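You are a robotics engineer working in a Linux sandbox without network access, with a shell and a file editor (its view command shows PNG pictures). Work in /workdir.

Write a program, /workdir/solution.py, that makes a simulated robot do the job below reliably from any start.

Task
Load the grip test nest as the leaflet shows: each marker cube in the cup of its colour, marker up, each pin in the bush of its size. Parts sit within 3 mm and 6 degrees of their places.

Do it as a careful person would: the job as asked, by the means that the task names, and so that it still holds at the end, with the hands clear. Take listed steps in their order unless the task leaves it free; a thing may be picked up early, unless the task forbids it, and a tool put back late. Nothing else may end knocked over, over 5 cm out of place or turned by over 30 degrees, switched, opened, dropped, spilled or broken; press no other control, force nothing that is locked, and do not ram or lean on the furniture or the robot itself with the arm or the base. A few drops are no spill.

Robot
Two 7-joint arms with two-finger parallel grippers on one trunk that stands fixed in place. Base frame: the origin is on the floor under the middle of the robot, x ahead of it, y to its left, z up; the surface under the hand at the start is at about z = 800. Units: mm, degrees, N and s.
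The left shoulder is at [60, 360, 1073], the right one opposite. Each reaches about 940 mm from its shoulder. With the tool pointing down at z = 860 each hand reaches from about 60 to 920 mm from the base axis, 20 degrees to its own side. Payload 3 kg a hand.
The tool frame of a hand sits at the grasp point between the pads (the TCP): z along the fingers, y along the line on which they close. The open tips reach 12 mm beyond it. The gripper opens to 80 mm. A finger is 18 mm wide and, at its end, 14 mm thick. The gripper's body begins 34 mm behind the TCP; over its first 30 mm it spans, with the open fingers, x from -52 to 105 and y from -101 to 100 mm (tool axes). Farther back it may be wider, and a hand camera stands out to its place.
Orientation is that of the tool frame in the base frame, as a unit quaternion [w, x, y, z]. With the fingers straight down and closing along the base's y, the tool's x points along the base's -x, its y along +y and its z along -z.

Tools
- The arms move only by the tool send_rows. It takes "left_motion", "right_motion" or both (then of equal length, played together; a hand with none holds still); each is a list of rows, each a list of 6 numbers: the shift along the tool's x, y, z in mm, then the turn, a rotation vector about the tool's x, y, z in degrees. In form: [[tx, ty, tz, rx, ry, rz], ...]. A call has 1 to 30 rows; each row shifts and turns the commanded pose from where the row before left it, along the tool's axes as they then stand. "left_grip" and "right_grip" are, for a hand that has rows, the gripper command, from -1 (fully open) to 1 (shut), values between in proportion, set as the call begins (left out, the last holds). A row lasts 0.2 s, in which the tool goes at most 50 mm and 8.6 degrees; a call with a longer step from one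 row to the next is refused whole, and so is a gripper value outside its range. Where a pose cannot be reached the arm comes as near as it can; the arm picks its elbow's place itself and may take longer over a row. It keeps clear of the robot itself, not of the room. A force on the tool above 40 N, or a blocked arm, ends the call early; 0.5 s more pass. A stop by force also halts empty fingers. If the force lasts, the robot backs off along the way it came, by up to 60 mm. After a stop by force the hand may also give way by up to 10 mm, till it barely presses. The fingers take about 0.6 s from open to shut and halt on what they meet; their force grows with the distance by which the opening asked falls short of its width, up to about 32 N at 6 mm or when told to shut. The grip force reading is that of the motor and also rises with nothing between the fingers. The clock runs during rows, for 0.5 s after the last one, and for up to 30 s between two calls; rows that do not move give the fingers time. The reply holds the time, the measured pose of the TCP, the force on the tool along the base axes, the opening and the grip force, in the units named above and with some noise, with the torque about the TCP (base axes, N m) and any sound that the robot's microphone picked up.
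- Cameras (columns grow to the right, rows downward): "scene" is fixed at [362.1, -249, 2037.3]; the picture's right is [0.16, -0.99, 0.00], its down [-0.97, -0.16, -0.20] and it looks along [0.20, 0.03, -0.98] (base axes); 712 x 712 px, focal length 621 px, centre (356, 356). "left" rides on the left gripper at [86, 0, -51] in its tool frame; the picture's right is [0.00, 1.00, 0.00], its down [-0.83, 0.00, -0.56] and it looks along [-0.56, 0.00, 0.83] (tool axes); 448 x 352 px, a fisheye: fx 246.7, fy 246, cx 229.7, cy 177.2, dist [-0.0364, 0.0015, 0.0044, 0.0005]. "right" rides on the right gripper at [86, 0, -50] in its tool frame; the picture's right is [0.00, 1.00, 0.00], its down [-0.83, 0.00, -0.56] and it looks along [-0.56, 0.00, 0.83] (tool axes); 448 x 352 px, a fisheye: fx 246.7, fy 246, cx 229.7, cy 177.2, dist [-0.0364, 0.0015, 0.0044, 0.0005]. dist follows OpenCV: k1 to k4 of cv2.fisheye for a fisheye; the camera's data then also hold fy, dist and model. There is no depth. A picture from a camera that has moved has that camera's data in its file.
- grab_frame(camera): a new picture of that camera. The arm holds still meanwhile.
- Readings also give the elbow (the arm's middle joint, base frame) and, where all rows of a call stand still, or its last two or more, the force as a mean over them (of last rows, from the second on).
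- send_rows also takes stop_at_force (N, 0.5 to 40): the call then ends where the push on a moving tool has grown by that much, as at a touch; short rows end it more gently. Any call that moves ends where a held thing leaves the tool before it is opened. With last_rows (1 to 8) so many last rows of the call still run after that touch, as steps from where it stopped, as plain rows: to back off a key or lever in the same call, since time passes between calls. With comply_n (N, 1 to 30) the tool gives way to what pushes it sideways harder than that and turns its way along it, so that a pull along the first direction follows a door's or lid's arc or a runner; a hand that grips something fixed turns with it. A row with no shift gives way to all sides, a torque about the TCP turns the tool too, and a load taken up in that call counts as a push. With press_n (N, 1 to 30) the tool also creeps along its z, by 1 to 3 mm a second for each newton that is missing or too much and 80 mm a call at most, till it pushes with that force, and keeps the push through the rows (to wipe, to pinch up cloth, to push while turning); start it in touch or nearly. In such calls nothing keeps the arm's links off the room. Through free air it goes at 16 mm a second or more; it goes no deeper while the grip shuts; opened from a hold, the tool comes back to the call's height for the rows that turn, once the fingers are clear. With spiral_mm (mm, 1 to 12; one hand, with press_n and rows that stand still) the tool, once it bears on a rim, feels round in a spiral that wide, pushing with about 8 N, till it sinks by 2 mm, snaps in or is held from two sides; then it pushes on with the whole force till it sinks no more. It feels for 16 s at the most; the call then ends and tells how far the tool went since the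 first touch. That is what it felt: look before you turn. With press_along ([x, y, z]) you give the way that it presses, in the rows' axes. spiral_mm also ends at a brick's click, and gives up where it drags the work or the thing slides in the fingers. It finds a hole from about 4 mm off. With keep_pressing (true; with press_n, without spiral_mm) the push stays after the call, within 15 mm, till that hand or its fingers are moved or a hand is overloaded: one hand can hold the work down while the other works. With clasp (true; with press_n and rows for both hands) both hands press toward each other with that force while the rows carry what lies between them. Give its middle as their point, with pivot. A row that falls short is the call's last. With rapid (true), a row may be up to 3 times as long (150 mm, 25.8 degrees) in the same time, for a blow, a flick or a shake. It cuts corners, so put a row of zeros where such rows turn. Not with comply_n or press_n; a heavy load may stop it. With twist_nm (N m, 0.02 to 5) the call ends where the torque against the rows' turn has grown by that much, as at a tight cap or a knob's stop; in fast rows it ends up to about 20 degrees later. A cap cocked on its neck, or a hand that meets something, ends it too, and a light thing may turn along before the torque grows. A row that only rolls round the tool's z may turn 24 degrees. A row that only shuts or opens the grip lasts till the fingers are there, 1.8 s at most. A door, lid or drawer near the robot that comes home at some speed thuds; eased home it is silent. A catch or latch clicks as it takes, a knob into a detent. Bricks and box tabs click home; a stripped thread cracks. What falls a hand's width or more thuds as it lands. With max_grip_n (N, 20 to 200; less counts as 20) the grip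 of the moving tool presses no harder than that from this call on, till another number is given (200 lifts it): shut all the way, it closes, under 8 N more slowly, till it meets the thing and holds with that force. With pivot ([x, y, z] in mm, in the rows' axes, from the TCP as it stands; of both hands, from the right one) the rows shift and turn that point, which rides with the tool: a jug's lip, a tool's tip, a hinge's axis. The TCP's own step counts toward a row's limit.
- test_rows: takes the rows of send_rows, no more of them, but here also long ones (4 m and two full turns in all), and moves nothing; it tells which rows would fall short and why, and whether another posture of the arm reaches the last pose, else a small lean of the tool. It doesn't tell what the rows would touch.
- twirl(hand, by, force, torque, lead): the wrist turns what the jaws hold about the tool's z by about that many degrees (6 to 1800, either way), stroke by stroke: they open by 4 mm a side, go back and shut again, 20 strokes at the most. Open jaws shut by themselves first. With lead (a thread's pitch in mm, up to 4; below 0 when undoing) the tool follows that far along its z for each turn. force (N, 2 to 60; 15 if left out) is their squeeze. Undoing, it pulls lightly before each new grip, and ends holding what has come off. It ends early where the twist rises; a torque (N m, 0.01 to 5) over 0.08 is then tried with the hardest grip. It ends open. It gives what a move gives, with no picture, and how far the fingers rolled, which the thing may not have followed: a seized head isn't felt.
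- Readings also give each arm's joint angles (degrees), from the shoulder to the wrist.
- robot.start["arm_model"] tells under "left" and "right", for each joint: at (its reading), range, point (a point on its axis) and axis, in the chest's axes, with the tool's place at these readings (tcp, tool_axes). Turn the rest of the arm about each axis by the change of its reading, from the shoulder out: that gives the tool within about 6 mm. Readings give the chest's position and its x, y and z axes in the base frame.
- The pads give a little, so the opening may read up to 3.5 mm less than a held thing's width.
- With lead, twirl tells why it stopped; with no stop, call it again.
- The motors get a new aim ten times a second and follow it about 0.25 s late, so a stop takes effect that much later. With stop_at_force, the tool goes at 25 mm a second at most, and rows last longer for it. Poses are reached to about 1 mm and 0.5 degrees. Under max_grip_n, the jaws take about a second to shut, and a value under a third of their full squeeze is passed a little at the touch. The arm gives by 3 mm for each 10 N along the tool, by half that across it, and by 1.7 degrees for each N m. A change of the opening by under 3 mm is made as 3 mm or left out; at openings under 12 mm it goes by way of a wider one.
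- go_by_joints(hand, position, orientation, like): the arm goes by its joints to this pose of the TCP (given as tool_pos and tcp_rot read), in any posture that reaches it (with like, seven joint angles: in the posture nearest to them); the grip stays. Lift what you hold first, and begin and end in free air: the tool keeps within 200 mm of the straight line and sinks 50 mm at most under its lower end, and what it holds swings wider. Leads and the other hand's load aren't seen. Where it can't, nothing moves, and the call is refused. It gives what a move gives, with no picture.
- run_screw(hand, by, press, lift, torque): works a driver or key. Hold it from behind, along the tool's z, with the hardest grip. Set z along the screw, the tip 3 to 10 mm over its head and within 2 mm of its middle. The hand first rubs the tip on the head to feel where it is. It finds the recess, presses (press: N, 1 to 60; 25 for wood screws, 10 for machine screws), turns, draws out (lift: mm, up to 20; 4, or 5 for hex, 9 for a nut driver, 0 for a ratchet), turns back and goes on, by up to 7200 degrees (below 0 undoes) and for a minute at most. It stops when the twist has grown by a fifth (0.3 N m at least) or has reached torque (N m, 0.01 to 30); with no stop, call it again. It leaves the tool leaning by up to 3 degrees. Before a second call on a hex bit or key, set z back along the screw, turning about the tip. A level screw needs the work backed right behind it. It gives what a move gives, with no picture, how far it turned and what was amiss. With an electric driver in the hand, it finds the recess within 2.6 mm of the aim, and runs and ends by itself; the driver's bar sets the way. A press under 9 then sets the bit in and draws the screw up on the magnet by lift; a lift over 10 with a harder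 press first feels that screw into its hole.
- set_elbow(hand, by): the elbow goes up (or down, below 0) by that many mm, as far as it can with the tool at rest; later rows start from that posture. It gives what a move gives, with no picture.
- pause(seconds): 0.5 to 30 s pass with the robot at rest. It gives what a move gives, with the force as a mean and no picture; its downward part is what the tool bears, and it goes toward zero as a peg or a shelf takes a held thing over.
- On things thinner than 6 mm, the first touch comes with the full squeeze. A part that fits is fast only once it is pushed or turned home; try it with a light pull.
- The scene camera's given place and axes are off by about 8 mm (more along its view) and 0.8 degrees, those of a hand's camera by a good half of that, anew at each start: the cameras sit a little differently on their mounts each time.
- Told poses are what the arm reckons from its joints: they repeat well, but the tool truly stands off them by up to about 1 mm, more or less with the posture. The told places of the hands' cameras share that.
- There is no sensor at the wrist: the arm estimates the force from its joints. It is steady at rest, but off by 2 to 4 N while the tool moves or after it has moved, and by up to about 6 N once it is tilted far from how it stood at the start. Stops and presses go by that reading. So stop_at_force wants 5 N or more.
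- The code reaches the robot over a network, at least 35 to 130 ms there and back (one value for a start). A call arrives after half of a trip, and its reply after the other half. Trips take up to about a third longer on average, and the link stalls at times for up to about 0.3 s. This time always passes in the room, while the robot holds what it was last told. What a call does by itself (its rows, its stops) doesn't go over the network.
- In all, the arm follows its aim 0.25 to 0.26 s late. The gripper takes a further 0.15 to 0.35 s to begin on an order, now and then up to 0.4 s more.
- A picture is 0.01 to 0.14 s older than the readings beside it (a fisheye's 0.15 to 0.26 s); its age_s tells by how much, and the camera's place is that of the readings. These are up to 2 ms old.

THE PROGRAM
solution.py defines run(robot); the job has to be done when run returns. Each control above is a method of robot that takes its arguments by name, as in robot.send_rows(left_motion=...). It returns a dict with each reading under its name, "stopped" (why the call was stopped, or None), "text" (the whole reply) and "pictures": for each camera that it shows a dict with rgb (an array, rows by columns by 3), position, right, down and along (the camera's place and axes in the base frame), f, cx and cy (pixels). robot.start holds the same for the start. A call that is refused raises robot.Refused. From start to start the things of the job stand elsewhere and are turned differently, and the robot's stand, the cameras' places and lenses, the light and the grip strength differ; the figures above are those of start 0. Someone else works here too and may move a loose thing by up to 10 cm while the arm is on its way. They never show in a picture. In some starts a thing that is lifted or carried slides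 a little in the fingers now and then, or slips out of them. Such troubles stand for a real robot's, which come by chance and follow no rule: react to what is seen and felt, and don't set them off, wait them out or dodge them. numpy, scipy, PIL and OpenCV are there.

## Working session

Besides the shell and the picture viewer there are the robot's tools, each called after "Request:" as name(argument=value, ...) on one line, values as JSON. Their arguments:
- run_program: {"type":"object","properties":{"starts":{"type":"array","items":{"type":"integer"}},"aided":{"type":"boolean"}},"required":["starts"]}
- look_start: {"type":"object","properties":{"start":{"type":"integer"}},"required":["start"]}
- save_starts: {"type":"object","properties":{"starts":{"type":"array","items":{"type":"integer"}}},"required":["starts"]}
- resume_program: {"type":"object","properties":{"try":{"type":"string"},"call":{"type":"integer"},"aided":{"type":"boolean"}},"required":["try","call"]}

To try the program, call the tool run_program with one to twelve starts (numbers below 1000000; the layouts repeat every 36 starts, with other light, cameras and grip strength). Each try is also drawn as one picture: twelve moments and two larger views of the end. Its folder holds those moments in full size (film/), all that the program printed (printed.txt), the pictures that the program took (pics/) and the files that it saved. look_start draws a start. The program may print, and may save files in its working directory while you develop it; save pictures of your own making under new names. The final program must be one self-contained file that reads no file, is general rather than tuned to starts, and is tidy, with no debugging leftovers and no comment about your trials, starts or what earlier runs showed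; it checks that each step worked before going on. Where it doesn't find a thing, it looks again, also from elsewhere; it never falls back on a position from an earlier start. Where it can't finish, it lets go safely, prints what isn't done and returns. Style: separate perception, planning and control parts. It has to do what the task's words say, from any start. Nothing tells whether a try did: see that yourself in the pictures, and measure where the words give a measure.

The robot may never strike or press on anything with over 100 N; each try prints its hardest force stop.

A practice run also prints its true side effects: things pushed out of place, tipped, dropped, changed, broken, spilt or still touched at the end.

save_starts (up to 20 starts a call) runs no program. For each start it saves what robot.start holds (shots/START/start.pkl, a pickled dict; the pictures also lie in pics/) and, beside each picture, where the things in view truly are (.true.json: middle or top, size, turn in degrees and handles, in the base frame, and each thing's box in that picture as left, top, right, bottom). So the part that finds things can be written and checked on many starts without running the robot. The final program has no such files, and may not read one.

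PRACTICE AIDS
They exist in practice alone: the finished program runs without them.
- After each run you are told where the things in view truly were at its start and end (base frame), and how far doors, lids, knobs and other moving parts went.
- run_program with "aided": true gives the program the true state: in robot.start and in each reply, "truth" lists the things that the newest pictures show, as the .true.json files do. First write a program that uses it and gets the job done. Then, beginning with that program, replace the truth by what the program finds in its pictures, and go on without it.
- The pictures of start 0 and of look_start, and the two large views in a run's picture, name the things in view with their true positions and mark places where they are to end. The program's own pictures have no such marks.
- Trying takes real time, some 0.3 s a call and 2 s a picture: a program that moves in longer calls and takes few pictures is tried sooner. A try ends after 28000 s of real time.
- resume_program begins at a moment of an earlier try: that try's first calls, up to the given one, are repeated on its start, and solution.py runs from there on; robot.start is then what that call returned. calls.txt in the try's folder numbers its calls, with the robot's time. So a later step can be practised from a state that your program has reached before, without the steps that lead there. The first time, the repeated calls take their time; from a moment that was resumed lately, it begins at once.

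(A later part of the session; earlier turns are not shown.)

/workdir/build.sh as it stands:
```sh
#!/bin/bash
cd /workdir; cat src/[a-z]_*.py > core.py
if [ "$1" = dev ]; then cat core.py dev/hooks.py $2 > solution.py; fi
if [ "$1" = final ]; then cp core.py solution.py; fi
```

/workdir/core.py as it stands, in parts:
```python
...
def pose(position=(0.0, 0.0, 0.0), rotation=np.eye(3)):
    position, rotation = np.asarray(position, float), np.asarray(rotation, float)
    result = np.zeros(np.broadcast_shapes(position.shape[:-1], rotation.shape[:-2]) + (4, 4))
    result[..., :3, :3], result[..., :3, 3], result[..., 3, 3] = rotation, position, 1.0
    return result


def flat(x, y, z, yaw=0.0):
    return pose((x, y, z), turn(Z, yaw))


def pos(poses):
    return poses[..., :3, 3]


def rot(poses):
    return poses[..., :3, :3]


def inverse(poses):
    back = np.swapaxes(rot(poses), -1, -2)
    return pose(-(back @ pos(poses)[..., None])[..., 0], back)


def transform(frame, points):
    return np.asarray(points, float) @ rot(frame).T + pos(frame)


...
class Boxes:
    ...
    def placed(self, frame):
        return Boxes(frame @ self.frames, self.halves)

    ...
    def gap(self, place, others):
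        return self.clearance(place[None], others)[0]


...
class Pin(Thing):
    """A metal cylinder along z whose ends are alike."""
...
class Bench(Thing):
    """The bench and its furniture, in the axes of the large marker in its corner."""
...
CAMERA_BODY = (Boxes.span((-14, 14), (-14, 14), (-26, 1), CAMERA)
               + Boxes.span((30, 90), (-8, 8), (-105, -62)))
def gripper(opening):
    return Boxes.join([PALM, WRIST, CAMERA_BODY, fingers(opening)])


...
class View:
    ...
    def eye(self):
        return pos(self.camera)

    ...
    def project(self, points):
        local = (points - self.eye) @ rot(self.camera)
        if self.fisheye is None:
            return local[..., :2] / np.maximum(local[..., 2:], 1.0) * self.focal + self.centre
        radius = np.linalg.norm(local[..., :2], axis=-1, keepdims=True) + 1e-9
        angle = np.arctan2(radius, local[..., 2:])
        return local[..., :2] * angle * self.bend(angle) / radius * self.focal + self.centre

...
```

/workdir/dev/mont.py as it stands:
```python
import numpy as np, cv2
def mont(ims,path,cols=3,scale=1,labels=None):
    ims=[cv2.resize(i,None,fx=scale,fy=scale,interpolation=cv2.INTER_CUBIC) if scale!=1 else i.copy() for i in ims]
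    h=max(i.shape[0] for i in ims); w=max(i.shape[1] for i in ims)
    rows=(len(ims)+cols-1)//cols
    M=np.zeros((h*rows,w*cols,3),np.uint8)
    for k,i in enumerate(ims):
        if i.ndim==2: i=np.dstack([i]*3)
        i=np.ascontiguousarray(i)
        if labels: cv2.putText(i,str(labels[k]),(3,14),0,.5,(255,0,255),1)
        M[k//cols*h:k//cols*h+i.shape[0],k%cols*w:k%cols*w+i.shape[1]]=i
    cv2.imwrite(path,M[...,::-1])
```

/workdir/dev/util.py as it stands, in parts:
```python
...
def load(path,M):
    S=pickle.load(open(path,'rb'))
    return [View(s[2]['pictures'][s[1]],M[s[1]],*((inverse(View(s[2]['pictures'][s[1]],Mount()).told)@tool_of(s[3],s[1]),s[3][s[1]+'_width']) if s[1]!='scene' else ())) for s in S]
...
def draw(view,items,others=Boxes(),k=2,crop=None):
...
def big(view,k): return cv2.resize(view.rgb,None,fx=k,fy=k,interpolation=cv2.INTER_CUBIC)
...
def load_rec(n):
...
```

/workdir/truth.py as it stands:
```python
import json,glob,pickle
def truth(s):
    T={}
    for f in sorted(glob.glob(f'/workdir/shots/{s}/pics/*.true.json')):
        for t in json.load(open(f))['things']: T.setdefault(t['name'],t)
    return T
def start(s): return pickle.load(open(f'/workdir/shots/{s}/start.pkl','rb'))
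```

```bash
cd /workdir && cat dev/hooks.py dev/util.py dev/drops2.py dev/summary.py dev/sub.py
```

```text
# ---------------- development hooks ----------------
import pickle as _pk, time as _time, traceback as _tb, sys as _sys
np.set_printoptions(suppress=True, precision=2, linewidth=170)
_LOG = []
def _log(*a):
    s = ' '.join(str(x) for x in a); _LOG.append(s)
    if _ECHO: print(s)
_ECHO = False
def _d(T): return '%s y%.1f t%.1f' % (pos(T), yaw_of(T), angle_between(rot(T)[:, 2], Z))
class _Rec:
    def __init__(s, robot): s._r = robot; s.start = robot.start; s.Refused = robot.Refused; s.calls = []; s.pics = 0
    def __getattr__(s, name):
        def call(**k):
            try: r = getattr(s._r, name)(**k)
            except s.Refused as e:
                s.calls.append((name, k, str(e))); _log('REFUSED', name, e); raise
            s.calls.append((name, k, r)); n = len(s.calls)
            if name == 'grab_frame': _log('#%d' % n, 'pic', k['camera'])
            elif name == 'test_rows':
                if 'short' in r['text']: _log('#%d' % n, 'test', r['text'][:400])
            else:
                h = 'left' if 'left_motion' in k or k.get('hand') == 'left' else 'right'; q = r[h + '_tcp_rot']
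                _log('#%d' % n, '%.0fs' % r['clock'], h[0], len(k.get(h + '_motion', [])), r[h + '_tool_pos'], tool_angles(Rotation.from_quat([*q[1:], q[0]]).as_matrix()).round(1), 'w', r[h + '_width'], 'F', r[h + '_ft_force'], 'q', np.round(r[h + '_joint angles']).astype(int), [a for a in k if 'motion' not in a] or '', (r['stopped'] or '')[:60], r['text'][-300:] if 'spiral_mm' in k else '')
            return r
        return call
def _wrap(owner, name, after):
    f = owner[name] if isinstance(owner, dict) else getattr(owner, name)
    def g(*a, **k):
        before = getattr(a[1], 'pose', None) if len(a) > 1 else None
        t = _time.process_time(); r = f(*a, **k); after(r, _time.process_time() - t, before, *a, **k); return r
    if isinstance(owner, dict): owner[name] = g
    else: setattr(owner, name, g)
def _sight(r, t, before, w, thing, views, play=None):
    _log('   sight', thing.name, len(views), 'none' if r is None else '%s m%.2f n%.0f' % (_d(r.pose), merit(r), r.count), '' if r is None or before is None else 'd %s' % twist_between(before, r.pose), '%.1fs' % t)
_wrap(World, 'sighting', _sight)
_wrap(World, 'calibrate_hand', lambda r, t, b, w, things, views: _log('   calib', r, twist_between(np.eye(4), views[0].mount.offset)))
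_wrap(World, 'calibrate_scene', lambda r, t, b, w, view, known: _log('   calib scene', twist_between(np.eye(4), view.mount.offset)))
def _held(r, t, b, part, grip, view):
    f = fit(part, view.tool @ r, [view], Boxes(), SLID * 0.0001, (1.5,), rot(view.tool))
    _log('   held', part.name, pos(r), 'd', twist_between(grip, r), 'm%.2f n%.0f' % (merit(f), f.count), '%.1fs' % t)
_wrap(globals(), 'see_held', _held)
_wrap(globals(), 'plan_transfer', lambda r, t, b, w, part, *a, **k: _log('PLAN', part.name, 'none' if r is None else '%s seat=%s cost %.1f open %.0f' % (r.hand, r.seated, r.cost, r.opening), '%.1fs' % t))
_wrap(World, 'confirm', lambda r, t, b, w, part, views: _log('   CHECK', part.name, 'lost' if part.pose is None else np.array(part.misfit(part.pose, w.nest.seat(part)))))
_wrap(World, 'leads', lambda r, t, b, *a: _log('   LEADS', [x[:2].round().tolist() for x in r[:8]]))
_wrap(globals(), 'plan_place', lambda r, t, b, w, part, hand, grips, *a: len(grips) == 1 and _log('PLACE', part.name, 'none' if r is None else 'seat=%s cost %.1f %s' % (r.seated, r.cost, _d(r.target))))
_wrap(World, 'discover', lambda r, t, b, w, part, views, spot: _log('   DISCOVER', part.name, spot, len(views), r, _d(part.pose) + ' m%.2f' % merit(fit(part, part.pose, views, w.solids(part), ON_LEVEL * .001, (1.5,))) if r else '', part.holder and part.holder.name, '%.1fs' % t))
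_init = Setback.__init__
def _sb(s, *a): _init(s, *a); _log('SETBACK', *a)
Setback.__init__ = _sb
_run = run
def run(robot):
    rec = _Rec(robot)
    try: _run(rec)
    except Exception: _log(_tb.format_exc()); print(_tb.format_exc()[-1500:])
    finally:
        if not _ECHO:
            open('log.txt', 'w').write('\n'.join(_LOG) + '\n'); _pk.dump((rec.start, rec.calls), open('rec.pkl', 'wb'))
import sys,pickle; sys.path.insert(0,'/workdir'); sys.path.insert(0,'/workdir/dev')
from core import *
from mont import mont
from truth import truth,start
np.set_printoptions(suppress=True,precision=2,linewidth=160)
def tool_of(r,h):
    q=r[h+'_tcp_rot']; return pose(r[h+'_tool_pos'],Rotation.from_quat([*q[1:],q[0]]).as_matrix())
def load(path,M):
    S=pickle.load(open(path,'rb'))
    return [View(s[2]['pictures'][s[1]],M[s[1]],*((inverse(View(s[2]['pictures'][s[1]],Mount()).told)@tool_of(s[3],s[1]),s[3][s[1]+'_width']) if s[1]!='scene' else ())) for s in S]
def mounts(): return {k:Mount() for k in ('left','right','scene')}
def draw(view,items,others=Boxes(),k=2,crop=None):
    im=cv2.resize(view.rgb,None,fx=k,fy=k,interpolation=cv2.INTER_CUBIC); allp=[]
    for t,p in items:
        rest=Boxes.join(u.solid.placed(q) for u,q in items if u is not t)
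        g=visible_edges(t,p,view,others+rest); m=match_edges(view,g,1.5)
        for q in view.project(g.points): cv2.circle(im,tuple(((q+.5)*k-.5).round().astype(int).tolist()),1,(255,0,255),-1); allp.append(q)
        for q in m.pixels: cv2.circle(im,tuple(((q+.5)*k-.5).round().astype(int).tolist()),1,(0,255,255),-1)
    if crop and allp:
        c=(np.mean(allp,0)*k).astype(int); x=int(np.clip(c[0]-crop//2,0,im.shape[1]-crop)); y=int(np.clip(c[1]-crop//2,0,im.shape[0]-crop)); im=im[y:y+crop,x:x+crop]
    return im
def desc(T): return '%s yaw %.2f tilt %.2f'%(pos(T),yaw_of(T),angle_between(rot(T)[:,2],Z))
def wire(im,view,boxes,k,col=(0,255,0)):
    for F,h in zip(boxes.frames,boxes.halves):
        for ax in range(3):
            i,j=[a for a in range(3) if a!=ax]
            for si in (1,-1):
                for sj in (1,-1):
                    P=np.zeros((30,3)); P[:,ax]=np.linspace(-h[ax],h[ax],30); P[:,i]=si*h[i]; P[:,j]=sj*h[j]
                    q=view.project(transform(F,P)); ok=view.within(q,0)
                    q=((q+.5)*k-.5).round().astype(int)
                    for a in range(29):
                        if ok[a] and ok[a+1]: cv2.line(im,tuple(q[a].tolist()),tuple(q[a+1].tolist()),col,1)
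    return im
def big(view,k): return cv2.resize(view.rgb,None,fx=k,fy=k,interpolation=cv2.INTER_CUBIC)
import glob,re
def run_dir(n): return '/workdir/runs/%03d_start%d'%n if isinstance(n,tuple) else glob.glob('/workdir/runs/%03d_*'%n)[0]
def load_rec(n):
    d=run_dir(n); S,C=pickle.load(open(d+'/rec.pkl','rb')); M=mounts(); cam=None
    for l in open(d+'/log.txt'):
        m=re.match(r'#\d+ pic (\w+)',l)
        if m: cam=m.group(1)
        m=re.match(r'\s+calib (\w+) \[(.*)\]',l)
        if m: M['scene' if m.group(1)=='scene' else cam].offset=nudged(np.eye(4),np.array(m.group(2).split(),float))
    tfc={h:inverse(View(S['pictures'][h],Mount()).told)@tool_of(S,h) for h in HANDS}; V={}; last=S
    for i,(name,k,r) in enumerate(C,1):
        if name=='grab_frame':
            c=k['camera']; V[i]=View(r['pictures'][c],M[c],*((tfc[c],last[c+'_width']) if c!='scene' else ())); V[i].cam=c
        elif isinstance(r,dict) and 'clock' in r: last=r
    return V,M

def calls(n): return pickle.load(open(run_dir(n)+'/rec.pkl','rb'))[1]
def loglines(n): return open(run_dir(n)+'/log.txt').read().split('\n')
def nums(s): return np.array(re.findall(r'-?\d+\.?\d*',s),float)

# ---- drops at awkward places (practice only) ----
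_travel = Arm.travel
_state = {}
def _spot(rng, w, part, hand):
    u = rng.uniform
    kinds = ['nest'] * 3 + ['nestside'] * 2 + ['rack', 'rackside'] if hand == 'right' else ['rack', 'rackside', 'block', 'console']
    k = kinds[rng.integers(len(kinds))]
    if k == 'nest': p = transform(w.nest.pose, [*[(0, 55), (-30, 72), (30, 72), (-70, -25), (70, -25), (0, -90)][rng.integers(6)], 0])
    if k == 'nestside': p = transform(w.nest.pose, [rng.choice([-125, 125]), u(-100, 130), 0])
    if k == 'rack': p = transform(w.rack.pose, [u(-90, 90), u(-60, 60), 0])
    if k == 'rackside': p = transform(w.rack.pose, [u(-100, 100), rng.choice([-100, 100]), 0])
    if k == 'block': p = transform(w.block.pose, [u(-60, 60), rng.choice([-50, 50]), 0])
    if k == 'console': p = transform(w.bench.pose, [u(-820, -600), -55, 0])
    return k, p
def _faulty(self, goal, world, opening=None):
    if 'rng' not in _state: _state['rng'] = np.random.default_rng(int(self.robot.start['pictures']['scene']['rgb'][::7, ::7].sum()) + _SEED)
    rng = _state['rng']; part = self.part
    if part and _state.get(part.name, 0) < 1 and part.holder is None and rng.random() < _P.get(part.name, 0.25):
        k, p = _spot(rng, world, part, self.hand)
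        aim = pose(p * (1, 1, 0) + 870 * Z - rot(self.tool) @ pos(self.grip), rot(self.tool))
        try: _travel(self, aim, world)
        except (Slip, Blocked): raise
        except Setback: return _travel(self, goal, world, opening)
        _state[part.name] = _state.get(part.name, 0) + 1
        self.part = None; w = part.width(self.grip)
        self.send([[0, 0, 0, 0, 3, 0], [0, 0, 0, 0, -3, 0]] * 2, opening=w + 8); _log('INJECT drop', part.name, k, pos(self.tool))
        self.part = part
        return self.send(STILL * 6, opening=0.0)
    if part and part.name not in _state and rng.random() < 0.5 and part.name in MARKERS: _state[part.name] = 1
    return _travel(self, goal, world, opening)
Arm.travel = _faulty
_SEED = 0
_P = {'copper': 0.7, 'steel': 0.7, 'brass': 0.7, 'blue': 0.0, 'green': 0.4, 'orange': 0.5}
_call = _Rec.__getattr__
def _capped(s, name):
    if len(s.calls) > 1100: raise RuntimeError('too long')
    return _call(s, name)
_Rec.__getattr__ = _capped
import sys,re,glob,numpy as np
def arr(s): return np.array(s.split(),float)
for d in sorted(glob.glob('/workdir/runs/%s_*'%sys.argv[1])):
    L=open(d+'/log.txt').read().split('\n'); cam=None; last=None; out=[]; sc={}; F=0; cal=False
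    for i,l in enumerate(L):
        m=re.match(r'#(\d+) pic (\w+)',l)
        if m: cam=m.group(2); n=m.group(1)
        cal|='calib scene' in l
        m=re.match(r'\s+sight (nest|rack|pin block) \d \[(.*?)\] y(\S+)',l)
        if m:
            p=np.r_[arr(m.group(2))[:2],float(m.group(3))]
            if cam=='scene' and cal: sc.setdefault(m.group(1),[]).append(p)
            if m.group(1)=='nest' and cam=='right' and cal:
                if last is not None and (np.hypot(*(p-last)[:2])>2.8 or abs(p[2]-last[2])>1.4): out.append('#%s %s'%(n,(p-last).round(1)))
                last=p
        m=re.search(r' F \[(.*?)\]',l)
        if m: F=max(F,np.linalg.norm(arr(m.group(1).replace(',',' '))))
    print(d[-12:],'maxF %.0f'%F,'press',sum("'press_n'" in l for l in L),'spirals',sum('spiral_mm' in l for l in L),'nest',out,'| scene d',{k[:5]:(v[-1]-v[0]).round().tolist() for k,v in sc.items()})
    for l in L:
        if 'held' in l and ' d [' in l and np.abs(arr(l.split(' d [')[1].split(']')[0])).max()>3.5: print('     ',re.sub(r'\s+',' ',l))
    if len(sys.argv)>2:
        for l in L:
            if re.search('INJECT|DISCOVER|SETBACK|Traceback|PLAN.*(none|seat=False)|lost',l): print('   ',re.sub(r'\s+',' ',l)[:150])
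def sub(p,*pairs):
    p='/workdir/src/'+p; s=open(p).read()
    for a,b in pairs:
        assert s.count(a)==1,(p,s.count(a),a); s=s.replace(a,b)
    open(p,'w').write(s)
def between(p,a,b,new):
    p='/workdir/src/'+p; s=open(p).read(); i=s.index(a); j=s.index(b,i) if b else len(s)
    open(p,'w').write(s[:i]+new+s[j:])
```

```bash
cd /workdir && ./build.sh dev && export OMP_NUM_THREADS=1 OPENBLAS_NUM_THREADS=1 && grep -n "" runs/013_start21/log.txt | awk -F'#' '{print}' | sed -n '/#880 /,/#960 /p' | cut -c1-210
```

```text
1169:#880 1541s r 5 [580.8, -1.2, 854.0] [ 80.5 -21.8  -0.1] w 16.2 F [1.0, 1.8, -3.2] q [ 33  28   1 117  40  24 -82]   
1170:PLACE brass seat=False cost 12.4 [560. -60. 830.] y-44.6 t180.0
1171:#882 1548s r 30 [556.3, -66.1, 911.0] [-111.1   64.6   -0.4] w 16.2 F [1.5, 3.1, -2.6] q [ 45  17 -23 134 118  51  33]   
1172:#883 1549s r 3 [555.2, -68.9, 911.4] [-120.3   68.3    0.6] w 16.2 F [2.5, 3.1, -2.5] q [ 46  16 -22 137 131  51  28]   
1173:#884 pic right
1174:   held brass [-9.45  0.16 13.7 ] d [-0.2   0.16 -0.5   0.09 -0.    0.23] m0.69 n27 0.7s
1175:#885 1554s r 15 [554.9, -67.9, 853.0] [-118.4   68.    -2. ] w 16.2 F [3.1, 3.8, -0.1] q [ 46  25 -23 135 137  57  23] ['stop_at_force']  
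1176:#886 1556s r 10 [555.6, -67.7, 843.5] [-118.4   68.1   -1.9] w 16.2 F [1.8, 4.0, -0.7] q [ 46  26 -22 135 138  58  22] ['stop_at_force'] stopped in row 8 (right hand): the force on the tool changed 
1177:#887 1558s r 4 [555.6, -67.7, 843.5] [-118.5   68.1   -1.8] w 29.2 F [1.6, 3.8, -0.4] q [ 46  26 -22 135 138  58  22] ['right_grip']  
1178:#888 1560s r 7 [555.2, -67.8, 908.7] [-118.4   68.1   -1.9] w 29.2 F [2.2, 3.8, -2.8] q [ 46  16 -23 137 133  50  26]   
1179:PLAN brass right seat=True cost 2.5 open 29 0.7s
1180:#890 1566s r 27 [560.4, -59.8, 920.4] [ 30.4 -21.6  -0.5] w 29.2 F [1.4, 1.8, -1.4] q [ 51  14 -18 134  17  11 -12] ['right_grip']  
1181:#891 pic right
1182:   sight brass 1 [561.14 -60.62 829.35] y-44.6 t179.9 m0.78 n57 d [ 1.14 -0.62 -0.65  0.06 -0.1   0.  ] 0.1s
1183:#892 1568s r 6 [561.4, -60.4, 871.5] [ 30.7 -22.    0.7] w 29.2 F [1.9, 2.6, -0.2] q [ 46  21 -12 134  22   4 -16]   
1184:#893 1571s r 10 [560.7, -61.0, 843.7] [ 30.7 -21.9   0.7] w 29.2 F [1.7, 0.1, -1.9] q [ 42  24  -7 133  24   1 -18] ['stop_at_force']  
1185:#894 1573s r 6 [560.8, -61.1, 843.9] [ 30.7 -22.    0.5] w 16.5 F [2.5, 0.3, -1.4] q [ 42  24  -7 133  24   1 -18] ['right_grip']  
1186:#895 1574s r 5 [560.2, -61.0, 880.0] [ 30.7 -21.9   0.7] w 16.5 F [2.6, 0.9, -2.0] q [ 47  19 -13 134  21   5 -15]   
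1187:PLACE brass seat=True cost 1.1 [ 892.39 -363.11  838.02] y-66.2 t180.0
1188:#897 1579s r 19 [891.4, -363.2, 939.6] [  8.8 -22.   -0.3] w 16.5 F [1.2, 1.3, -1.9] q [ 12  52 -19  67  26  42 -23]   
1189:#898 pic right
1190:   held brass [ 4.41  0.18 12.96] d [-0.18  0.18  0.04 -0.04  0.    0.02] m0.80 n34 1.1s
1191:   sight nest 1 [ 780.93 -319.85  800.  ] y-81.5 t0.0 m0.83 n66 d [-1.04 -0.37 -0.01  0.    0.   -0.3 ] 0.2s
1192:#899 1584s r 15 [891.0, -364.6, 882.7] [  8.4 -22.   -0.2] w 16.5 F [1.4, 1.4, -3.4] q [ 12  57 -19  67  30  38 -24] ['stop_at_force']  
1193:#900 pic right
1194:   held brass [-0.62  0.27 14.96] d [-5.03  0.09  2.   -0.07  0.    0.03] m0.54 n23 0.6s
1195:   sight nest 1 [ 781.81 -319.17  799.99] y-81.3 t0.0 m0.71 n24 d [ 0.88  0.68 -0.01  0.    0.    0.16] 0.7s
1196:PLACE brass seat=True cost 1.0 [ 892.13 -363.06  837.99] y-66.3 t180.0
1197:#902 1587s r 5 [886.2, -364.2, 941.2] [  8.8 -21.9   0.4] w 16.5 F [2.2, -0.1, -2.9] q [ 13  51 -21  69  27  42 -23]   
1198:#903 pic right
1199:   held brass [ 4.55  0.17 12.86] d [ 5.17 -0.11 -2.1   0.05  0.   -0.02] m0.80 n34 1.1s
1200:   sight nest 1 [ 781.13 -319.66  799.99] y-81.7 t0.0 m0.82 n64 d [-0.68 -0.5  -0.   -0.    0.   -0.32] 0.2s
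1201:#904 1592s r 15 [890.8, -363.9, 882.4] [  8.3 -22.3  -0. ] w 16.5 F [1.8, 0.8, -1.2] q [ 12  57 -18  67  28  37 -24] ['stop_at_force']  
1202:#905 pic right
1203:   held brass [-2.47  0.3  15.71] d [-7.02  0.14  2.85  0.   -0.   -0.  ] m0.56 n24 1.0s
1204:   sight nest 1 [ 782.55 -318.43  800.01] y-81.2 t0.0 m0.74 n24 d [ 1.42  1.23  0.02  0.   -0.    0.42] 0.2s
1205:PLACE brass seat=True cost 1.0 [ 892.94 -362.13  838.01] y-66.2 t180.0
1206:#907 1595s r 5 [885.5, -363.5, 941.1] [  8.8 -21.8   0.1] w 16.5 F [1.4, 0.6, -2.4] q [ 12  51 -20  69  26  42 -23]   
1207:#908 pic right
1208:   held brass [ 4.47  0.17 12.92] d [ 6.94 -0.13 -2.79  0.03  0.   -0.01] m0.80 n34 0.6s
1209:   sight nest 1 [ 782.4  -318.13  800.03] y-81.5 t0.0 m0.81 n63 d [-0.15  0.3   0.02 -0.   -0.   -0.29] 0.1s
1210:#909 1599s r 15 [891.8, -363.0, 882.2] [  8.8 -21.8   0.1] w 16.5 F [2.3, 0.4, -2.5] q [ 12  58 -19  66  29  38 -24] ['stop_at_force']  
1211:#910 pic right
1212:   held brass [-2.69  0.28 15.74] d [-7.16  0.11  2.83 -0.06 -0.    0.02] m0.56 n24 1.0s
1213:   sight nest 1 [ 782.09 -318.93  800.01] y-81.2 t0.0 m0.75 n25 d [-0.31 -0.8  -0.02 -0.    0.    0.33] 0.2s
1214:PLACE brass seat=True cost 1.0 [ 892.51 -362.56  838.01] y-66.2 t180.0
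1215:#912 1602s r 5 [883.5, -363.5, 940.4] [  8.8 -21.8   0.1] w 16.5 F [1.7, 1.0, -1.3] q [ 13  51 -20  70  27  42 -23]   
1216:#913 pic right
1217:   held brass [ 4.48  0.18 12.87] d [ 7.16 -0.1  -2.87  0.05  0.   -0.02] m0.80 n34 0.6s
1218:   sight nest 1 [ 781.93 -318.58  800.01] y-81.5 t0.0 m0.85 n67 d [-0.17  0.36  0.01  0.   -0.   -0.31] 0.1s
1219:#914 1606s r 15 [891.8, -363.7, 881.8] [  8.7 -21.9  -0.1] w 16.5 F [2.1, 0.5, -1.9] q [ 11  58 -18  66  28  38 -24] ['stop_at_force']  
1220:#915 pic right
1221:   held brass [-2.36  0.31 15.57] d [-6.83  0.13  2.69 -0.06 -0.    0.02] m0.56 n24 0.8s
1222:   sight nest 1 [ 783.11 -318.19  800.01] y-81.1 t0.0 m0.68 n23 d [ 1.19  0.38 -0.01  0.    0.    0.42] 0.8s
1223:PLACE brass seat=True cost 1.0 [ 893.61 -361.62  838.01] y-66.1 t180.0
1224:#917 1610s r 5 [885.6, -363.2, 941.1] [  8.7 -21.9  -0.1] w 16.5 F [3.0, 1.4, -2.6] q [ 12  51 -19  69  26  42 -23]   
1225:#918 pic right
1226:   held brass [-0.37  0.23 18.49] d [ 1.99 -0.09  2.93 -0.05 -0.    0.02] m0.82 n27 0.8s
1227:   sight nest 1 [ 781.86 -318.76  800.02] y-81.4 t0.0 m0.88 n69 d [-1.25 -0.57  0.01 -0.   -0.   -0.35] 0.1s
1228:#919 1614s r 14 [885.1, -364.8, 884.7] [  8.8 -22.    0.4] w 16.5 F [2.9, 0.2, -2.1] q [ 12  56 -19  70  29  37 -25] ['stop_at_force']  
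1229:#920 pic right
1230:   held brass [ 4.11  0.21 16.69] d [ 4.48 -0.02 -1.81  0.03  0.   -0.01] m0.52 n19 0.7s
1231:   sight nest 1 [ 782.5  -318.87  800.01] y-81.0 t0.0 m0.76 n27 d [ 0.64 -0.11 -0.01  0.    0.    0.4 ] 0.1s
1232:PLACE brass seat=True cost 0.8 [ 893.04 -362.2   838.01] y-66.0 t180.0
1233:#922 1617s r 5 [890.8, -362.2, 945.0] [  8.8 -21.8   0.1] w 16.5 F [1.3, 1.0, -3.7] q [ 13  52 -20  67  27  43 -22]   
1234:#923 pic right
1235:   held brass [-0.34  0.2  18.45] d [-4.45 -0.    1.77 -0.01 -0.    0.  ] m0.82 n27 0.8s
1236:   sight nest 1 [ 782.12 -318.05  800.02] y-81.4 t0.0 m0.85 n68 d [-0.38  0.82  0.02 -0.   -0.   -0.38] 0.1s
1237:#924 1621s r 15 [885.5, -363.2, 885.1] [  8.8 -21.8   0.1] w 16.5 F [2.5, 2.0, -1.4] q [ 12  56 -18  69  28  37 -24] ['stop_at_force']  
1238:#925 pic right
1239:   held brass [-4.8   0.28 17.03] d [-4.46  0.08 -1.42 -0.05 -0.    0.02] m0.57 n24 1.0s
1240:   sight nest 1 [ 782.75 -319.1   800.02] y-80.9 t0.0 m0.73 n27 d [ 0.63 -1.04 -0.01  0.    0.    0.49] 0.2s
1241:PLACE brass seat=True cost 0.9 [ 893.37 -362.21  838.02] y-65.9 t180.0
1242:#927 1624s r 5 [882.3, -364.3, 941.2] [  9.3 -22.    0.2] w 16.5 F [2.7, -0.1, -1.8] q [ 14  50 -21  71  28  41 -24]   
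1243:#928 pic right
1244:   held brass [-2.05  0.24 20.48] d [ 2.74 -0.04  3.45 -0.01  0.    0.01] m0.82 n27 0.7s
1245:   sight nest 1 [ 781.45 -319.19  800.  ] y-81.4 t0.0 m0.88 n69 d [-1.29 -0.1  -0.01 -0.    0.   -0.49] 0.1s
1246:#929 1628s r 14 [882.8, -364.4, 886.6] [  8.9 -22.3   0.5] w 16.5 F [2.1, 1.1, -2.4] q [ 13  55 -19  71  29  36 -25] ['stop_at_force']  
1247:#930 pic right
1248:   held brass [-4.96  0.3  17.25] d [-2.91  0.06 -3.23  0.03 -0.   -0.01] m0.56 n24 0.9s
1249:   sight nest 1 [ 782.07 -319.1   800.02] y-81.1 t0.0 m0.78 n30 d [ 0.61  0.1   0.02  0.   -0.    0.35] 0.2s
1250:PLACE brass seat=True cost 0.9 [ 892.58 -362.48  838.02] y-66.1 t180.0
1251:#932 1631s r 5 [881.2, -364.2, 941.5] [  8.7 -22.1   0.1] w 16.5 F [1.3, -0.5, -2.4] q [ 13  50 -20  71  27  41 -24]   
1252:#933 pic right
1253:   held brass [-2.16  0.24 20.58] d [ 2.81 -0.06  3.33  0.    0.   -0.  ] m0.82 n27 0.7s
1254:   sight nest 1 [ 781.87 -318.45  800.02] y-81.5 t0.0 m0.88 n69 d [-0.2   0.65 -0.   -0.    0.   -0.41] 0.1s
1255:#934 1636s r 14 [882.3, -365.1, 887.3] [  8.7 -22.1   0.1] w 16.5 F [1.4, 0.9, -3.0] q [ 12  55 -18  71  28  36 -25] ['stop_at_force']  
1256:#935 pic right
1257:   held brass [-3.88  0.28 16.86] d [-1.72  0.05 -3.72  0.01 -0.   -0.  ] m0.59 n25 0.6s
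1258:   sight nest 1 [ 782.39 -318.9   800.03] y-81.0 t0.0 m0.76 n30 d [ 0.52 -0.46  0.01  0.   -0.    0.44] 0.1s
1259:PLACE brass seat=True cost 0.9 [ 892.93 -362.22  838.03] y-66.0 t180.0
1260:#937 1638s r 5 [883.3, -363.4, 941.5] [  9.3 -21.7   0.3] w 16.5 F [2.1, 1.5, -1.0] q [ 12  50 -19  70  26  42 -23]   
1261:#938 pic right
1262:   held brass [-1.5   0.21 19.75] d [ 2.38 -0.07  2.89 -0.04  0.    0.02] m0.82 n27 1.0s
1263:   sight nest 1 [ 781.69 -318.76  800.01] y-81.5 t0.0 m0.88 n69 d [-0.7   0.15 -0.01 -0.    0.   -0.47] 0.2s
1264:#939 1643s r 14 [883.7, -364.5, 885.7] [  8.8 -21.7   0.2] w 16.5 F [1.9, 1.0, -2.8] q [ 13  56 -20  70  30  37 -25] ['stop_at_force']  
1265:#940 pic right
1266:   held brass [ 3.08  0.22 17.94] d [ 4.58  0.01 -1.81  0.08  0.   -0.03] m0.53 n19 0.9s
1267:   sight nest 1 [ 781.98 -319.15  800.01] y-81.1 t0.0 m0.77 n29 d [ 0.29 -0.39 -0.01  0.    0.    0.37] 0.1s
1268:PLACE brass seat=True cost 0.8 [ 892.45 -362.66  838.01] y-66.1 t180.0
1269:#942 1645s r 5 [888.6, -363.9, 944.7] [  8.7 -21.8   0.2] w 16.5 F [2.2, 0.2, -1.5] q [ 13  52 -21  68  27  43 -23]   
1270:#943 pic right
1271:   held brass [-1.47  0.22 19.74] d [-4.54  0.    1.8   0.   -0.   -0.  ] m0.82 n27 0.6s
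1272:   sight nest 1 [ 781.83 -318.78  800.02] y-81.5 t0.0 m0.83 n66 d [-0.15  0.36  0.01 -0.   -0.   -0.31] 0.1s
1273:#944 1650s r 15 [883.9, -364.7, 886.5] [  8.7 -22.2   0.2] w 16.5 F [-0.6, 0.7, -1.4] q [ 12  55 -18  70  29  36 -25] ['stop_at_force']  
1274:#945 pic right
1275:   held brass [-3.21  0.27 16.59] d [-1.74  0.05 -3.15 -0.03 -0.    0.01] m0.59 n25 0.5s
1276:   sight nest 1 [ 782.2  -319.19  800.01] y-81.1 t0.0 m0.78 n29 d [ 0.37 -0.4  -0.01  0.    0.    0.32] 0.1s
1277:#946 1652s r 3 [883.9, -364.6, 885.1] [  8.8 -22.2   0.2] w 16.5 F [0.2, 0.2, -1.4] q [ 12  55 -18  70  29  36 -25]   
1278:#947 1653s r 3 [883.2, -364.2, 883.3] [  8.8 -22.2   0.2] w 16.5 F [2.4, -0.9, -1.4] q [ 12  55 -18  71  29  36 -25]   
1279:#948 1655s r 20 [883.6, -364.0, 874.4] [  8.8 -22.2   0.2] w 16.5 F [2.1, -0.4, -0.5] q [ 12  56 -18  70  29  35 -25] ['stop_at_force'] stopped in row 9 (right hand): the force on the tool changed 
1280:#949 1659s r 15 [884.2, -362.6, 874.0] [  8.8 -22.4   0.1] w 16.5 F [-0.7, 4.2, 9.0] q [ 12  56 -18  70  29  35 -25] ['press_n', 'press_along']  
1281:#950 1666s r 3 [884.9, -364.5, 852.0] [  9.2 -23.3   0.5] w 16.5 F [0.5, 1.0, 0.2] q [ 11  58 -16  70  29  32 -26] ['press_n', 'press_along', 'spiral_mm'] stopped in row 3 (right hand): it sank and bears a
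1282:the right tool went since the first touch: [1.1, -2.1, -21.8]
1283:chest position: [0.1, 0.1, 1073.1]
1284:chest axes: [[1.0, 0.0, 0.0], [0.0, 1.0, 0.0], [0.0, 0.0, 1.0]]
1285:stopped in row 3 (right hand): it sank and bears again, or is held from two sides; the commanded pose is now the measured one
1286:#951 1668s r 4 [885.1, -364.7, 851.4] [  9.2 -23.3   0.5] w 28.6 F [1.2, -0.2, -0.8] q [ 11  58 -16  70  29  32 -26] ['right_grip']  
1287:#952 1670s r 7 [885.4, -364.4, 916.6] [  9.2 -23.3   0.5] w 28.6 F [2.3, 1.7, -1.3] q [ 12  52 -18  71  27  37 -24]   
1288:#953 pic right
1289:   sight nest 1 none  0.8s
1290:   sight brass 1 [ 886.28 -364.46  838.  ] y-66.1 t180.0 m0.69 n35 d [-6.39 -1.79 -0.02 -0.    0.   -0.  ] 0.0s
1291:   CHECK brass lost
1292:#955 1675s r 18 [319.9, -618.8, 1121.4] [-29.9   0.1   0.1] w 28.6 F [2.0, 1.6, -1.7] q [ -1 -44 -36 143 -25  76   8]   
1293:#956 1677s r 0 [320.2, -620.1, 1120.4] [-29.8   0.1   0.1] w 28.6 F [1.4, 1.1, -0.4] q [-18 -37 -22 144 -14  72  -2] ['hand', 'position', 'orientation', 'like']  
1294:#957 pic scene
1295:   sight bench 1 [ 933.24 -658.68  800.  ] y-89.9 t0.0 m0.92 n72 d [-0.01  0.92 -0.    0.   -0.    0.4 ] 0.0s
1296:   sight nest 1 [ 762.21 -304.73  801.57] y-79.3 t1.7 m0.88 n140 d [-19.99  14.46   1.56   0.15   1.72   1.78] 2.6s
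1297:   sight rack 1 [764.16 -17.52 800.  ] y-84.9 t0.0 m0.89 n187 d [-0.88 -1.46  0.19 -0.   -0.   -0.66] 0.1s
1298:   sight pin block 1 [771.93 222.77 800.  ] y-104.1 t0.0 m0.90 n81 d [-0.8  -0.9   0.04 -0.   -0.   -0.61] 0.0s
1299:   LEADS [[877.0, -312.0], [832.0, -388.0], [798.0, -345.0], [868.0, -241.0], [908.0, -353.0], [886.0, -364.0], [875.0, -345.0], [817.0, -257.0]]
1300:#959 1684s r 18 [839.4, -254.2, 947.4] [-57.  -12.1  -0.4] w 79.9 F [2.9, 0.6, -1.4] q [ 10  50   0  63 -12  63  72] ['right_grip']  
1301:#960 pic right
```

Request:
run_program(starts=[110,111,112])

```text
start 110: the program ran to its end; ended at 577 s after 348 calls; force stops 0; side effects: none; picture: runs/014_start110/film.png
truly, at the start (base frame, mm): grip test nest middle [718.0, -291.0, 827.0], turned -81.0 degrees; blue marker cube middle [807.0, -745.0, 819.0], turned -93.0 degrees; green marker cube middle [588.0, 18.0, 827.0], turned -68.0 degrees; orange marker cube middle [649.0, 43.0, 827.0], turned -68.0 degrees; red marker cube middle [563.0, 79.0, 827.0], turned -69.0 degrees; yellow marker cube middle [624.0, 104.0, 827.0], turned -69.0 degrees; copper pin middle [799.0, 250.0, 836.0], turned -82.0 degrees; steel pin middle [793.0, 292.0, 836.0], turned -82.0 degrees; brass pin middle [787.0, 333.0, 836.0], turned -82.0 degrees; blank sheet middle [742.0, -278.0, 800.0], its own corners [[593.0, -173.0, 800.0], [593.0, -383.0, 800.0], [890.0, -383.0, 800.0], [890.0, -173.0, 800.0]], 100% lying open; cube rack middle [619.0, 31.0, 811.0], turned -68.0 degrees; parts scale tare button middle [614.0, 435.0, 819.0], slid to -0.0 (shut 0.0, open 2.0); parts scale middle [700.0, 490.0, 809.0], turned -90.0 degrees
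truly, at the end (base frame, mm): grip test nest middle [719.0, -290.0, 827.0], turned -80.0 degrees; blue marker cube middle [694.0, -294.0, 861.0], turned -35.0 degrees; green marker cube middle [623.0, -244.0, 831.0], turned -65.0 degrees; orange marker cube middle [644.0, -364.0, 831.0], turned -111.0 degrees; red marker cube middle [764.0, -344.0, 845.0], turned -81.0 degrees; yellow marker cube middle [744.0, -224.0, 845.0], turned -50.0 degrees; copper pin middle [810.0, -213.0, 838.0], turned -125.0 degrees; steel pin middle [820.0, -273.0, 838.0], turned -125.0 degrees; brass pin middle [830.0, -332.0, 838.0], turned 165.0 degrees
truly, parts that move: parts scale tare button slides from 0 (shut) to 2 (open) mm: -0 at the start, -0 to -0 on the way, -0 at the end; console power switch turns from -12 (shut) to 12 (open) degrees: 12 at the start, 12 to 12 on the way, 12 at the end; scan button slides from 0 (shut) to 3 (open) mm: -0 at the start, -0 to -0 on the way, -0 at the end; calibrate button slides from 0 (shut) to 3 (open) mm: -0 at the start, -0 to -0 on the way, -0 at the end; clamp wheel turns from 0 (shut) to 360 (open) degrees: 350 at the start, 350 to 350 on the way, 350 at the end; clear button slides from 0 (shut) to 3 (open) mm: -0 at the start, -0 to -0 on the way, -0 at the end; red stop button slides from 0 (shut) to 8 (open) mm: 0 at the start, 0 to 0 on the way, 0 at the end; camera dial turns from -45 (shut) to 45 (open) degrees: -45 at the start, -45 to -45 on the way, -45 at the end
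blue: it slipped out of the fingers
blue: it slipped out of the fingers
orange: it slipped out of the fingers
brass: it slipped out of the fingers
All parts are in the nest.

start 111: the program ran to its end; ended at 430 s after 248 calls; force stops 0; side effects: none; picture: runs/014_start111/film.png
truly, at the start (base frame, mm): grip test nest middle [650.0, -341.0, 827.0], turned -61.0 degrees; blue marker cube middle [757.0, -795.0, 819.0], turned -93.0 degrees; green marker cube middle [602.0, 13.0, 827.0], turned -112.0 degrees; orange marker cube middle [663.0, -12.0, 827.0], turned -112.0 degrees; red marker cube middle [627.0, 74.0, 827.0], turned -113.0 degrees; yellow marker cube middle [688.0, 49.0, 827.0], turned -113.0 degrees; copper pin middle [753.0, 198.0, 836.0], turned -89.0 degrees; steel pin middle [753.0, 240.0, 836.0], turned -89.0 degrees; brass pin middle [752.0, 282.0, 836.0], turned -89.0 degrees; chequered calibration board middle [605.0, 235.0, 807.0], turned -86.0 degrees; parts scale tare button middle [564.0, 385.0, 819.0], slid to -0.0 (shut 0.0, open 2.0); pin block middle [753.0, 240.0, 815.0], turned -89.0 degrees; parts scale middle [650.0, 440.0, 809.0], turned -90.0 degrees; cube rack middle [633.0, 0.0, 811.0], turned -112.0 degrees; blank sheet middle [692.0, -328.0, 800.0], its own corners [[544.0, -223.0, 800.0], [544.0, -433.0, 800.0], [840.0, -433.0, 800.0], [840.0, -223.0, 800.0]], 100% lying open; sponge middle [840.0, 450.0, 816.0]
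truly, at the end (base frame, mm): grip test nest middle [651.0, -341.0, 827.0], turned -62.0 degrees; blue marker cube middle [628.0, -354.0, 861.0], turned -17.0 degrees; green marker cube middle [546.0, -329.0, 831.0], turned -46.0 degrees; orange marker cube middle [603.0, -436.0, 831.0], turned -92.0 degrees; red marker cube middle [711.0, -379.0, 845.0], turned -62.0 degrees; yellow marker cube middle [653.0, -271.0, 845.0], turned -31.0 degrees; copper pin middle [713.0, -239.0, 838.0], turned 133.0 degrees; steel pin middle [741.0, -293.0, 838.0], turned -137.0 degrees; brass pin middle [770.0, -345.0, 838.0], turned -168.0 degrees
truly, parts that move: parts scale tare button slides from 0 (shut) to 2 (open) mm: -0 at the start, -0 to -0 on the way, -0 at the end; red stop button slides from 0 (shut) to 8 (open) mm: 0 at the start, 0 to 0 on the way, 0 at the end; console power switch turns from -12 (shut) to 12 (open) degrees: 12 at the start, 12 to 12 on the way, 12 at the end; scan button slides from 0 (shut) to 3 (open) mm: -0 at the start, -0 to -0 on the way, -0 at the end; calibrate button slides from 0 (shut) to 3 (open) mm: -0 at the start, -0 to -0 on the way, -0 at the end; clear button slides from 0 (shut) to 3 (open) mm: -0 at the start, -0 to -0 on the way, -0 at the end
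All parts are in the nest.

start 112: the program ran to its end; ended at 478 s after 257 calls; force stops 0; side effects: none; picture: runs/014_start112/film.png
truly, at the start (base frame, mm): grip test nest middle [672.0, -239.0, 827.0], turned -107.0 degrees; blue marker cube middle [757.0, -745.0, 819.0], turned -93.0 degrees; green marker cube middle [547.0, 50.0, 827.0], turned -107.0 degrees; orange marker cube middle [610.0, 30.0, 827.0], turned -107.0 degrees; red marker cube middle [567.0, 113.0, 827.0], turned -108.0 degrees; yellow marker cube middle [630.0, 93.0, 827.0], turned -108.0 degrees; copper pin middle [800.0, 222.0, 836.0], turned -117.0 degrees; steel pin middle [820.0, 259.0, 836.0], turned -117.0 degrees; brass pin middle [839.0, 296.0, 836.0], turned -117.0 degrees; cube rack middle [578.0, 40.0, 811.0], turned -107.0 degrees; blank sheet middle [692.0, -278.0, 800.0], its own corners [[543.0, -173.0, 800.0], [543.0, -383.0, 800.0], [840.0, -383.0, 800.0], [840.0, -173.0, 800.0]], 100% lying open; chequered calibration board middle [605.0, 285.0, 807.0], turned -86.0 degrees; parts scale tare button middle [564.0, 435.0, 819.0], slid to -0.0 (shut 0.0, open 2.0); parts scale middle [650.0, 490.0, 809.0], turned -90.0 degrees; pin block middle [820.0, 259.0, 815.0], turned -117.0 degrees; console power switch middle [932.0, 10.0, 853.0], turned to 12.0 degrees (shut -12.0, open 12.0)
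truly, at the end (base frame, mm): grip test nest middle [673.0, -239.0, 827.0], turned -107.0 degrees; blue marker cube middle [648.0, -232.0, 861.0], turned -62.0 degrees; green marker cube middle [608.0, -156.0, 831.0], turned -92.0 degrees; orange marker cube middle [572.0, -273.0, 831.0], turned -137.0 degrees; red marker cube middle [689.0, -308.0, 845.0], turned -107.0 degrees; yellow marker cube middle [724.0, -191.0, 845.0], turned -77.0 degrees; copper pin middle [788.0, -210.0, 838.0], turned 148.0 degrees; steel pin middle [771.0, -268.0, 838.0], turned 148.0 degrees; brass pin middle [753.0, -326.0, 838.0], turned 163.0 degrees; parts scale tare button middle [564.0, 435.0, 819.0], slid to -0.0 (shut 0.0, open 2.0)
truly, parts that move: parts scale tare button slides from 0 (shut) to 2 (open) mm: -0 at the start, -0 to -0 on the way, -0 at the end; console power switch turns from -12 (shut) to 12 (open) degrees: 12 at the start, 12 to 12 on the way, 12 at the end; clear button slides from 0 (shut) to 3 (open) mm: -0 at the start, -0 to -0 on the way, -0 at the end; scan button slides from 0 (shut) to 3 (open) mm: -0 at the start, -0 to -0 on the way, -0 at the end; calibrate button slides from 0 (shut) to 3 (open) mm: -0 at the start, -0 to -0 on the way, -0 at the end; red stop button slides from 0 (shut) to 8 (open) mm: 0 at the start, 0 to 0 on the way, 0 at the end; camera dial turns from -45 (shut) to 45 (open) degrees: -45 at the start, -45 to -45 on the way, -45 at the end
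All parts are in the nest.
```

```bash
cd /workdir/dev && export OMP_NUM_THREADS=1 OPENBLAS_NUM_THREADS=1 && cat > t_h3.py <<'E'
from util import *
V,M=load_rec((13,21))
pickle.dump({n:V[n] for n in (884,898,900,903,905,920,945)},open('/tmp/h3.pkl','wb'))
E
timeout 200 python t_h3.py && cat > t_h4.py <<'E'
from util import *
V=pickle.load(open('/tmp/h3.pkl','rb'))
p=Pin('brass'); ims=[]
for n in (898,900):
    v=V[n]
    grip=pose([4.41,0.18,12.96], rot(inverse(V[898].tool))@np.eye(3))
    im=draw(v,[(p,v.tool@grip)],k=4,crop=520); ims.append(im)
    c=(v.project(pos(v.tool@grip))*4).astype(int); ims.append(big(v,4)[c[1]-260:c[1]+260,c[0]-260:c[0]+260])
cv2.imwrite('/workdir/v/a.png',np.vstack([np.hstack(ims[:2]),np.hstack(ims[2:])])[...,::-1])
E
timeout 100 python t_h4.py
```

```text
(no output)
```

View /workdir/v/a.png

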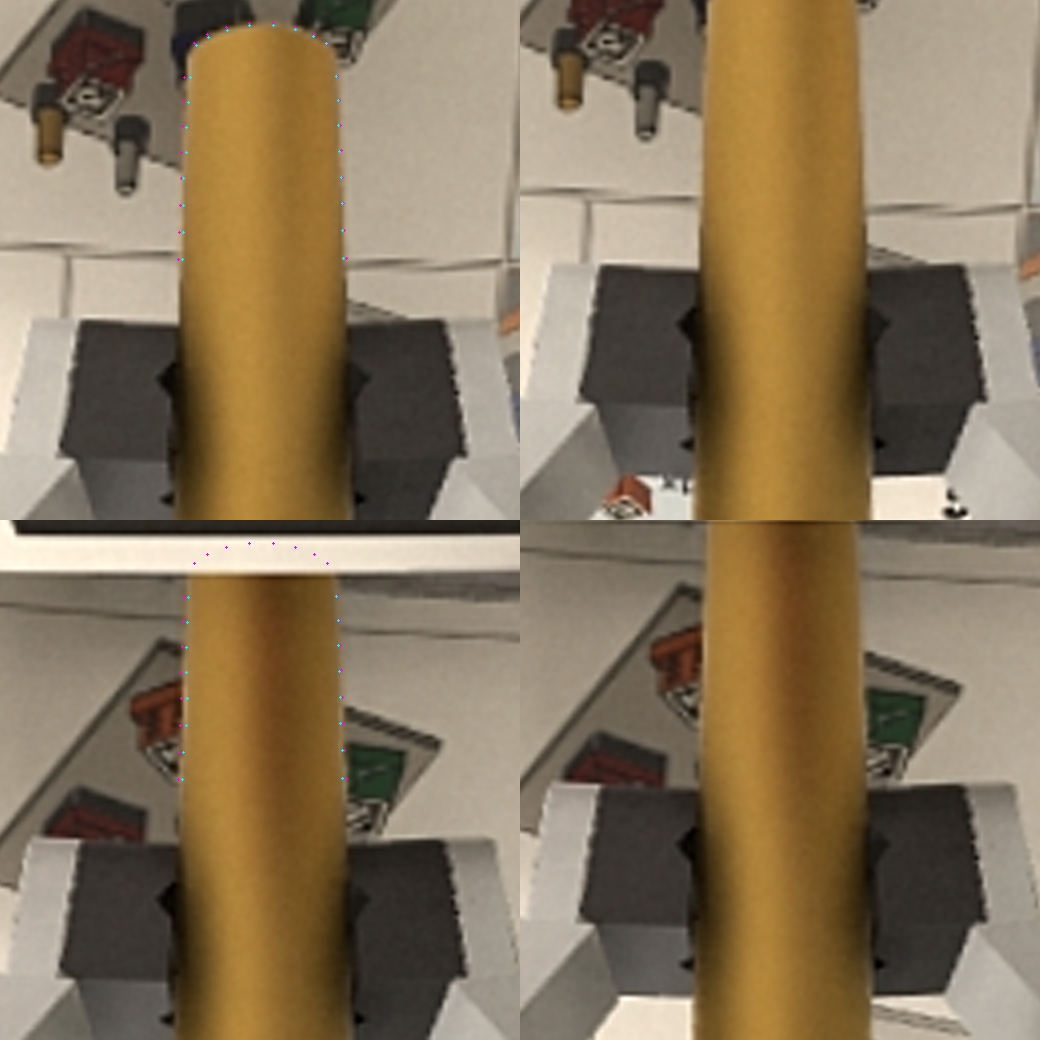

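```bash
cd /workdir/dev && export OMP_NUM_THREADS=1 OPENBLAS_NUM_THREADS=1 && cat > t_h4.py <<'E'
from util import *
V=pickle.load(open('/tmp/h3.pkl','rb'))
b=Bench(); B=b.solid.placed(flat(933.24,-658.68,800,-89.9))
ims=[big(V[n],1.5) for n in (898,900,920,945)]
for n in (898,900): print(V[n].eye, transform(inverse(flat(933.24,-658.68,800,-89.9)),V[n].eye), gripper(30).gap(V[n].tool,B), CAMERA_BODY.gap(V[n].tool,B))
cv2.imwrite('/workdir/v/a.png',np.vstack([np.hstack(ims[:2]),np.hstack(ims[2:])])[...,::-1])
E
timeout 100 python t_h4.py
```

```text
[ 795.68 -379.3   947.96] [-279.62 -137.07  147.96] 30.0 30.0
[ 795.37 -379.61  891.05] [-279.31 -137.38   91.05] 30.0 30.0
```

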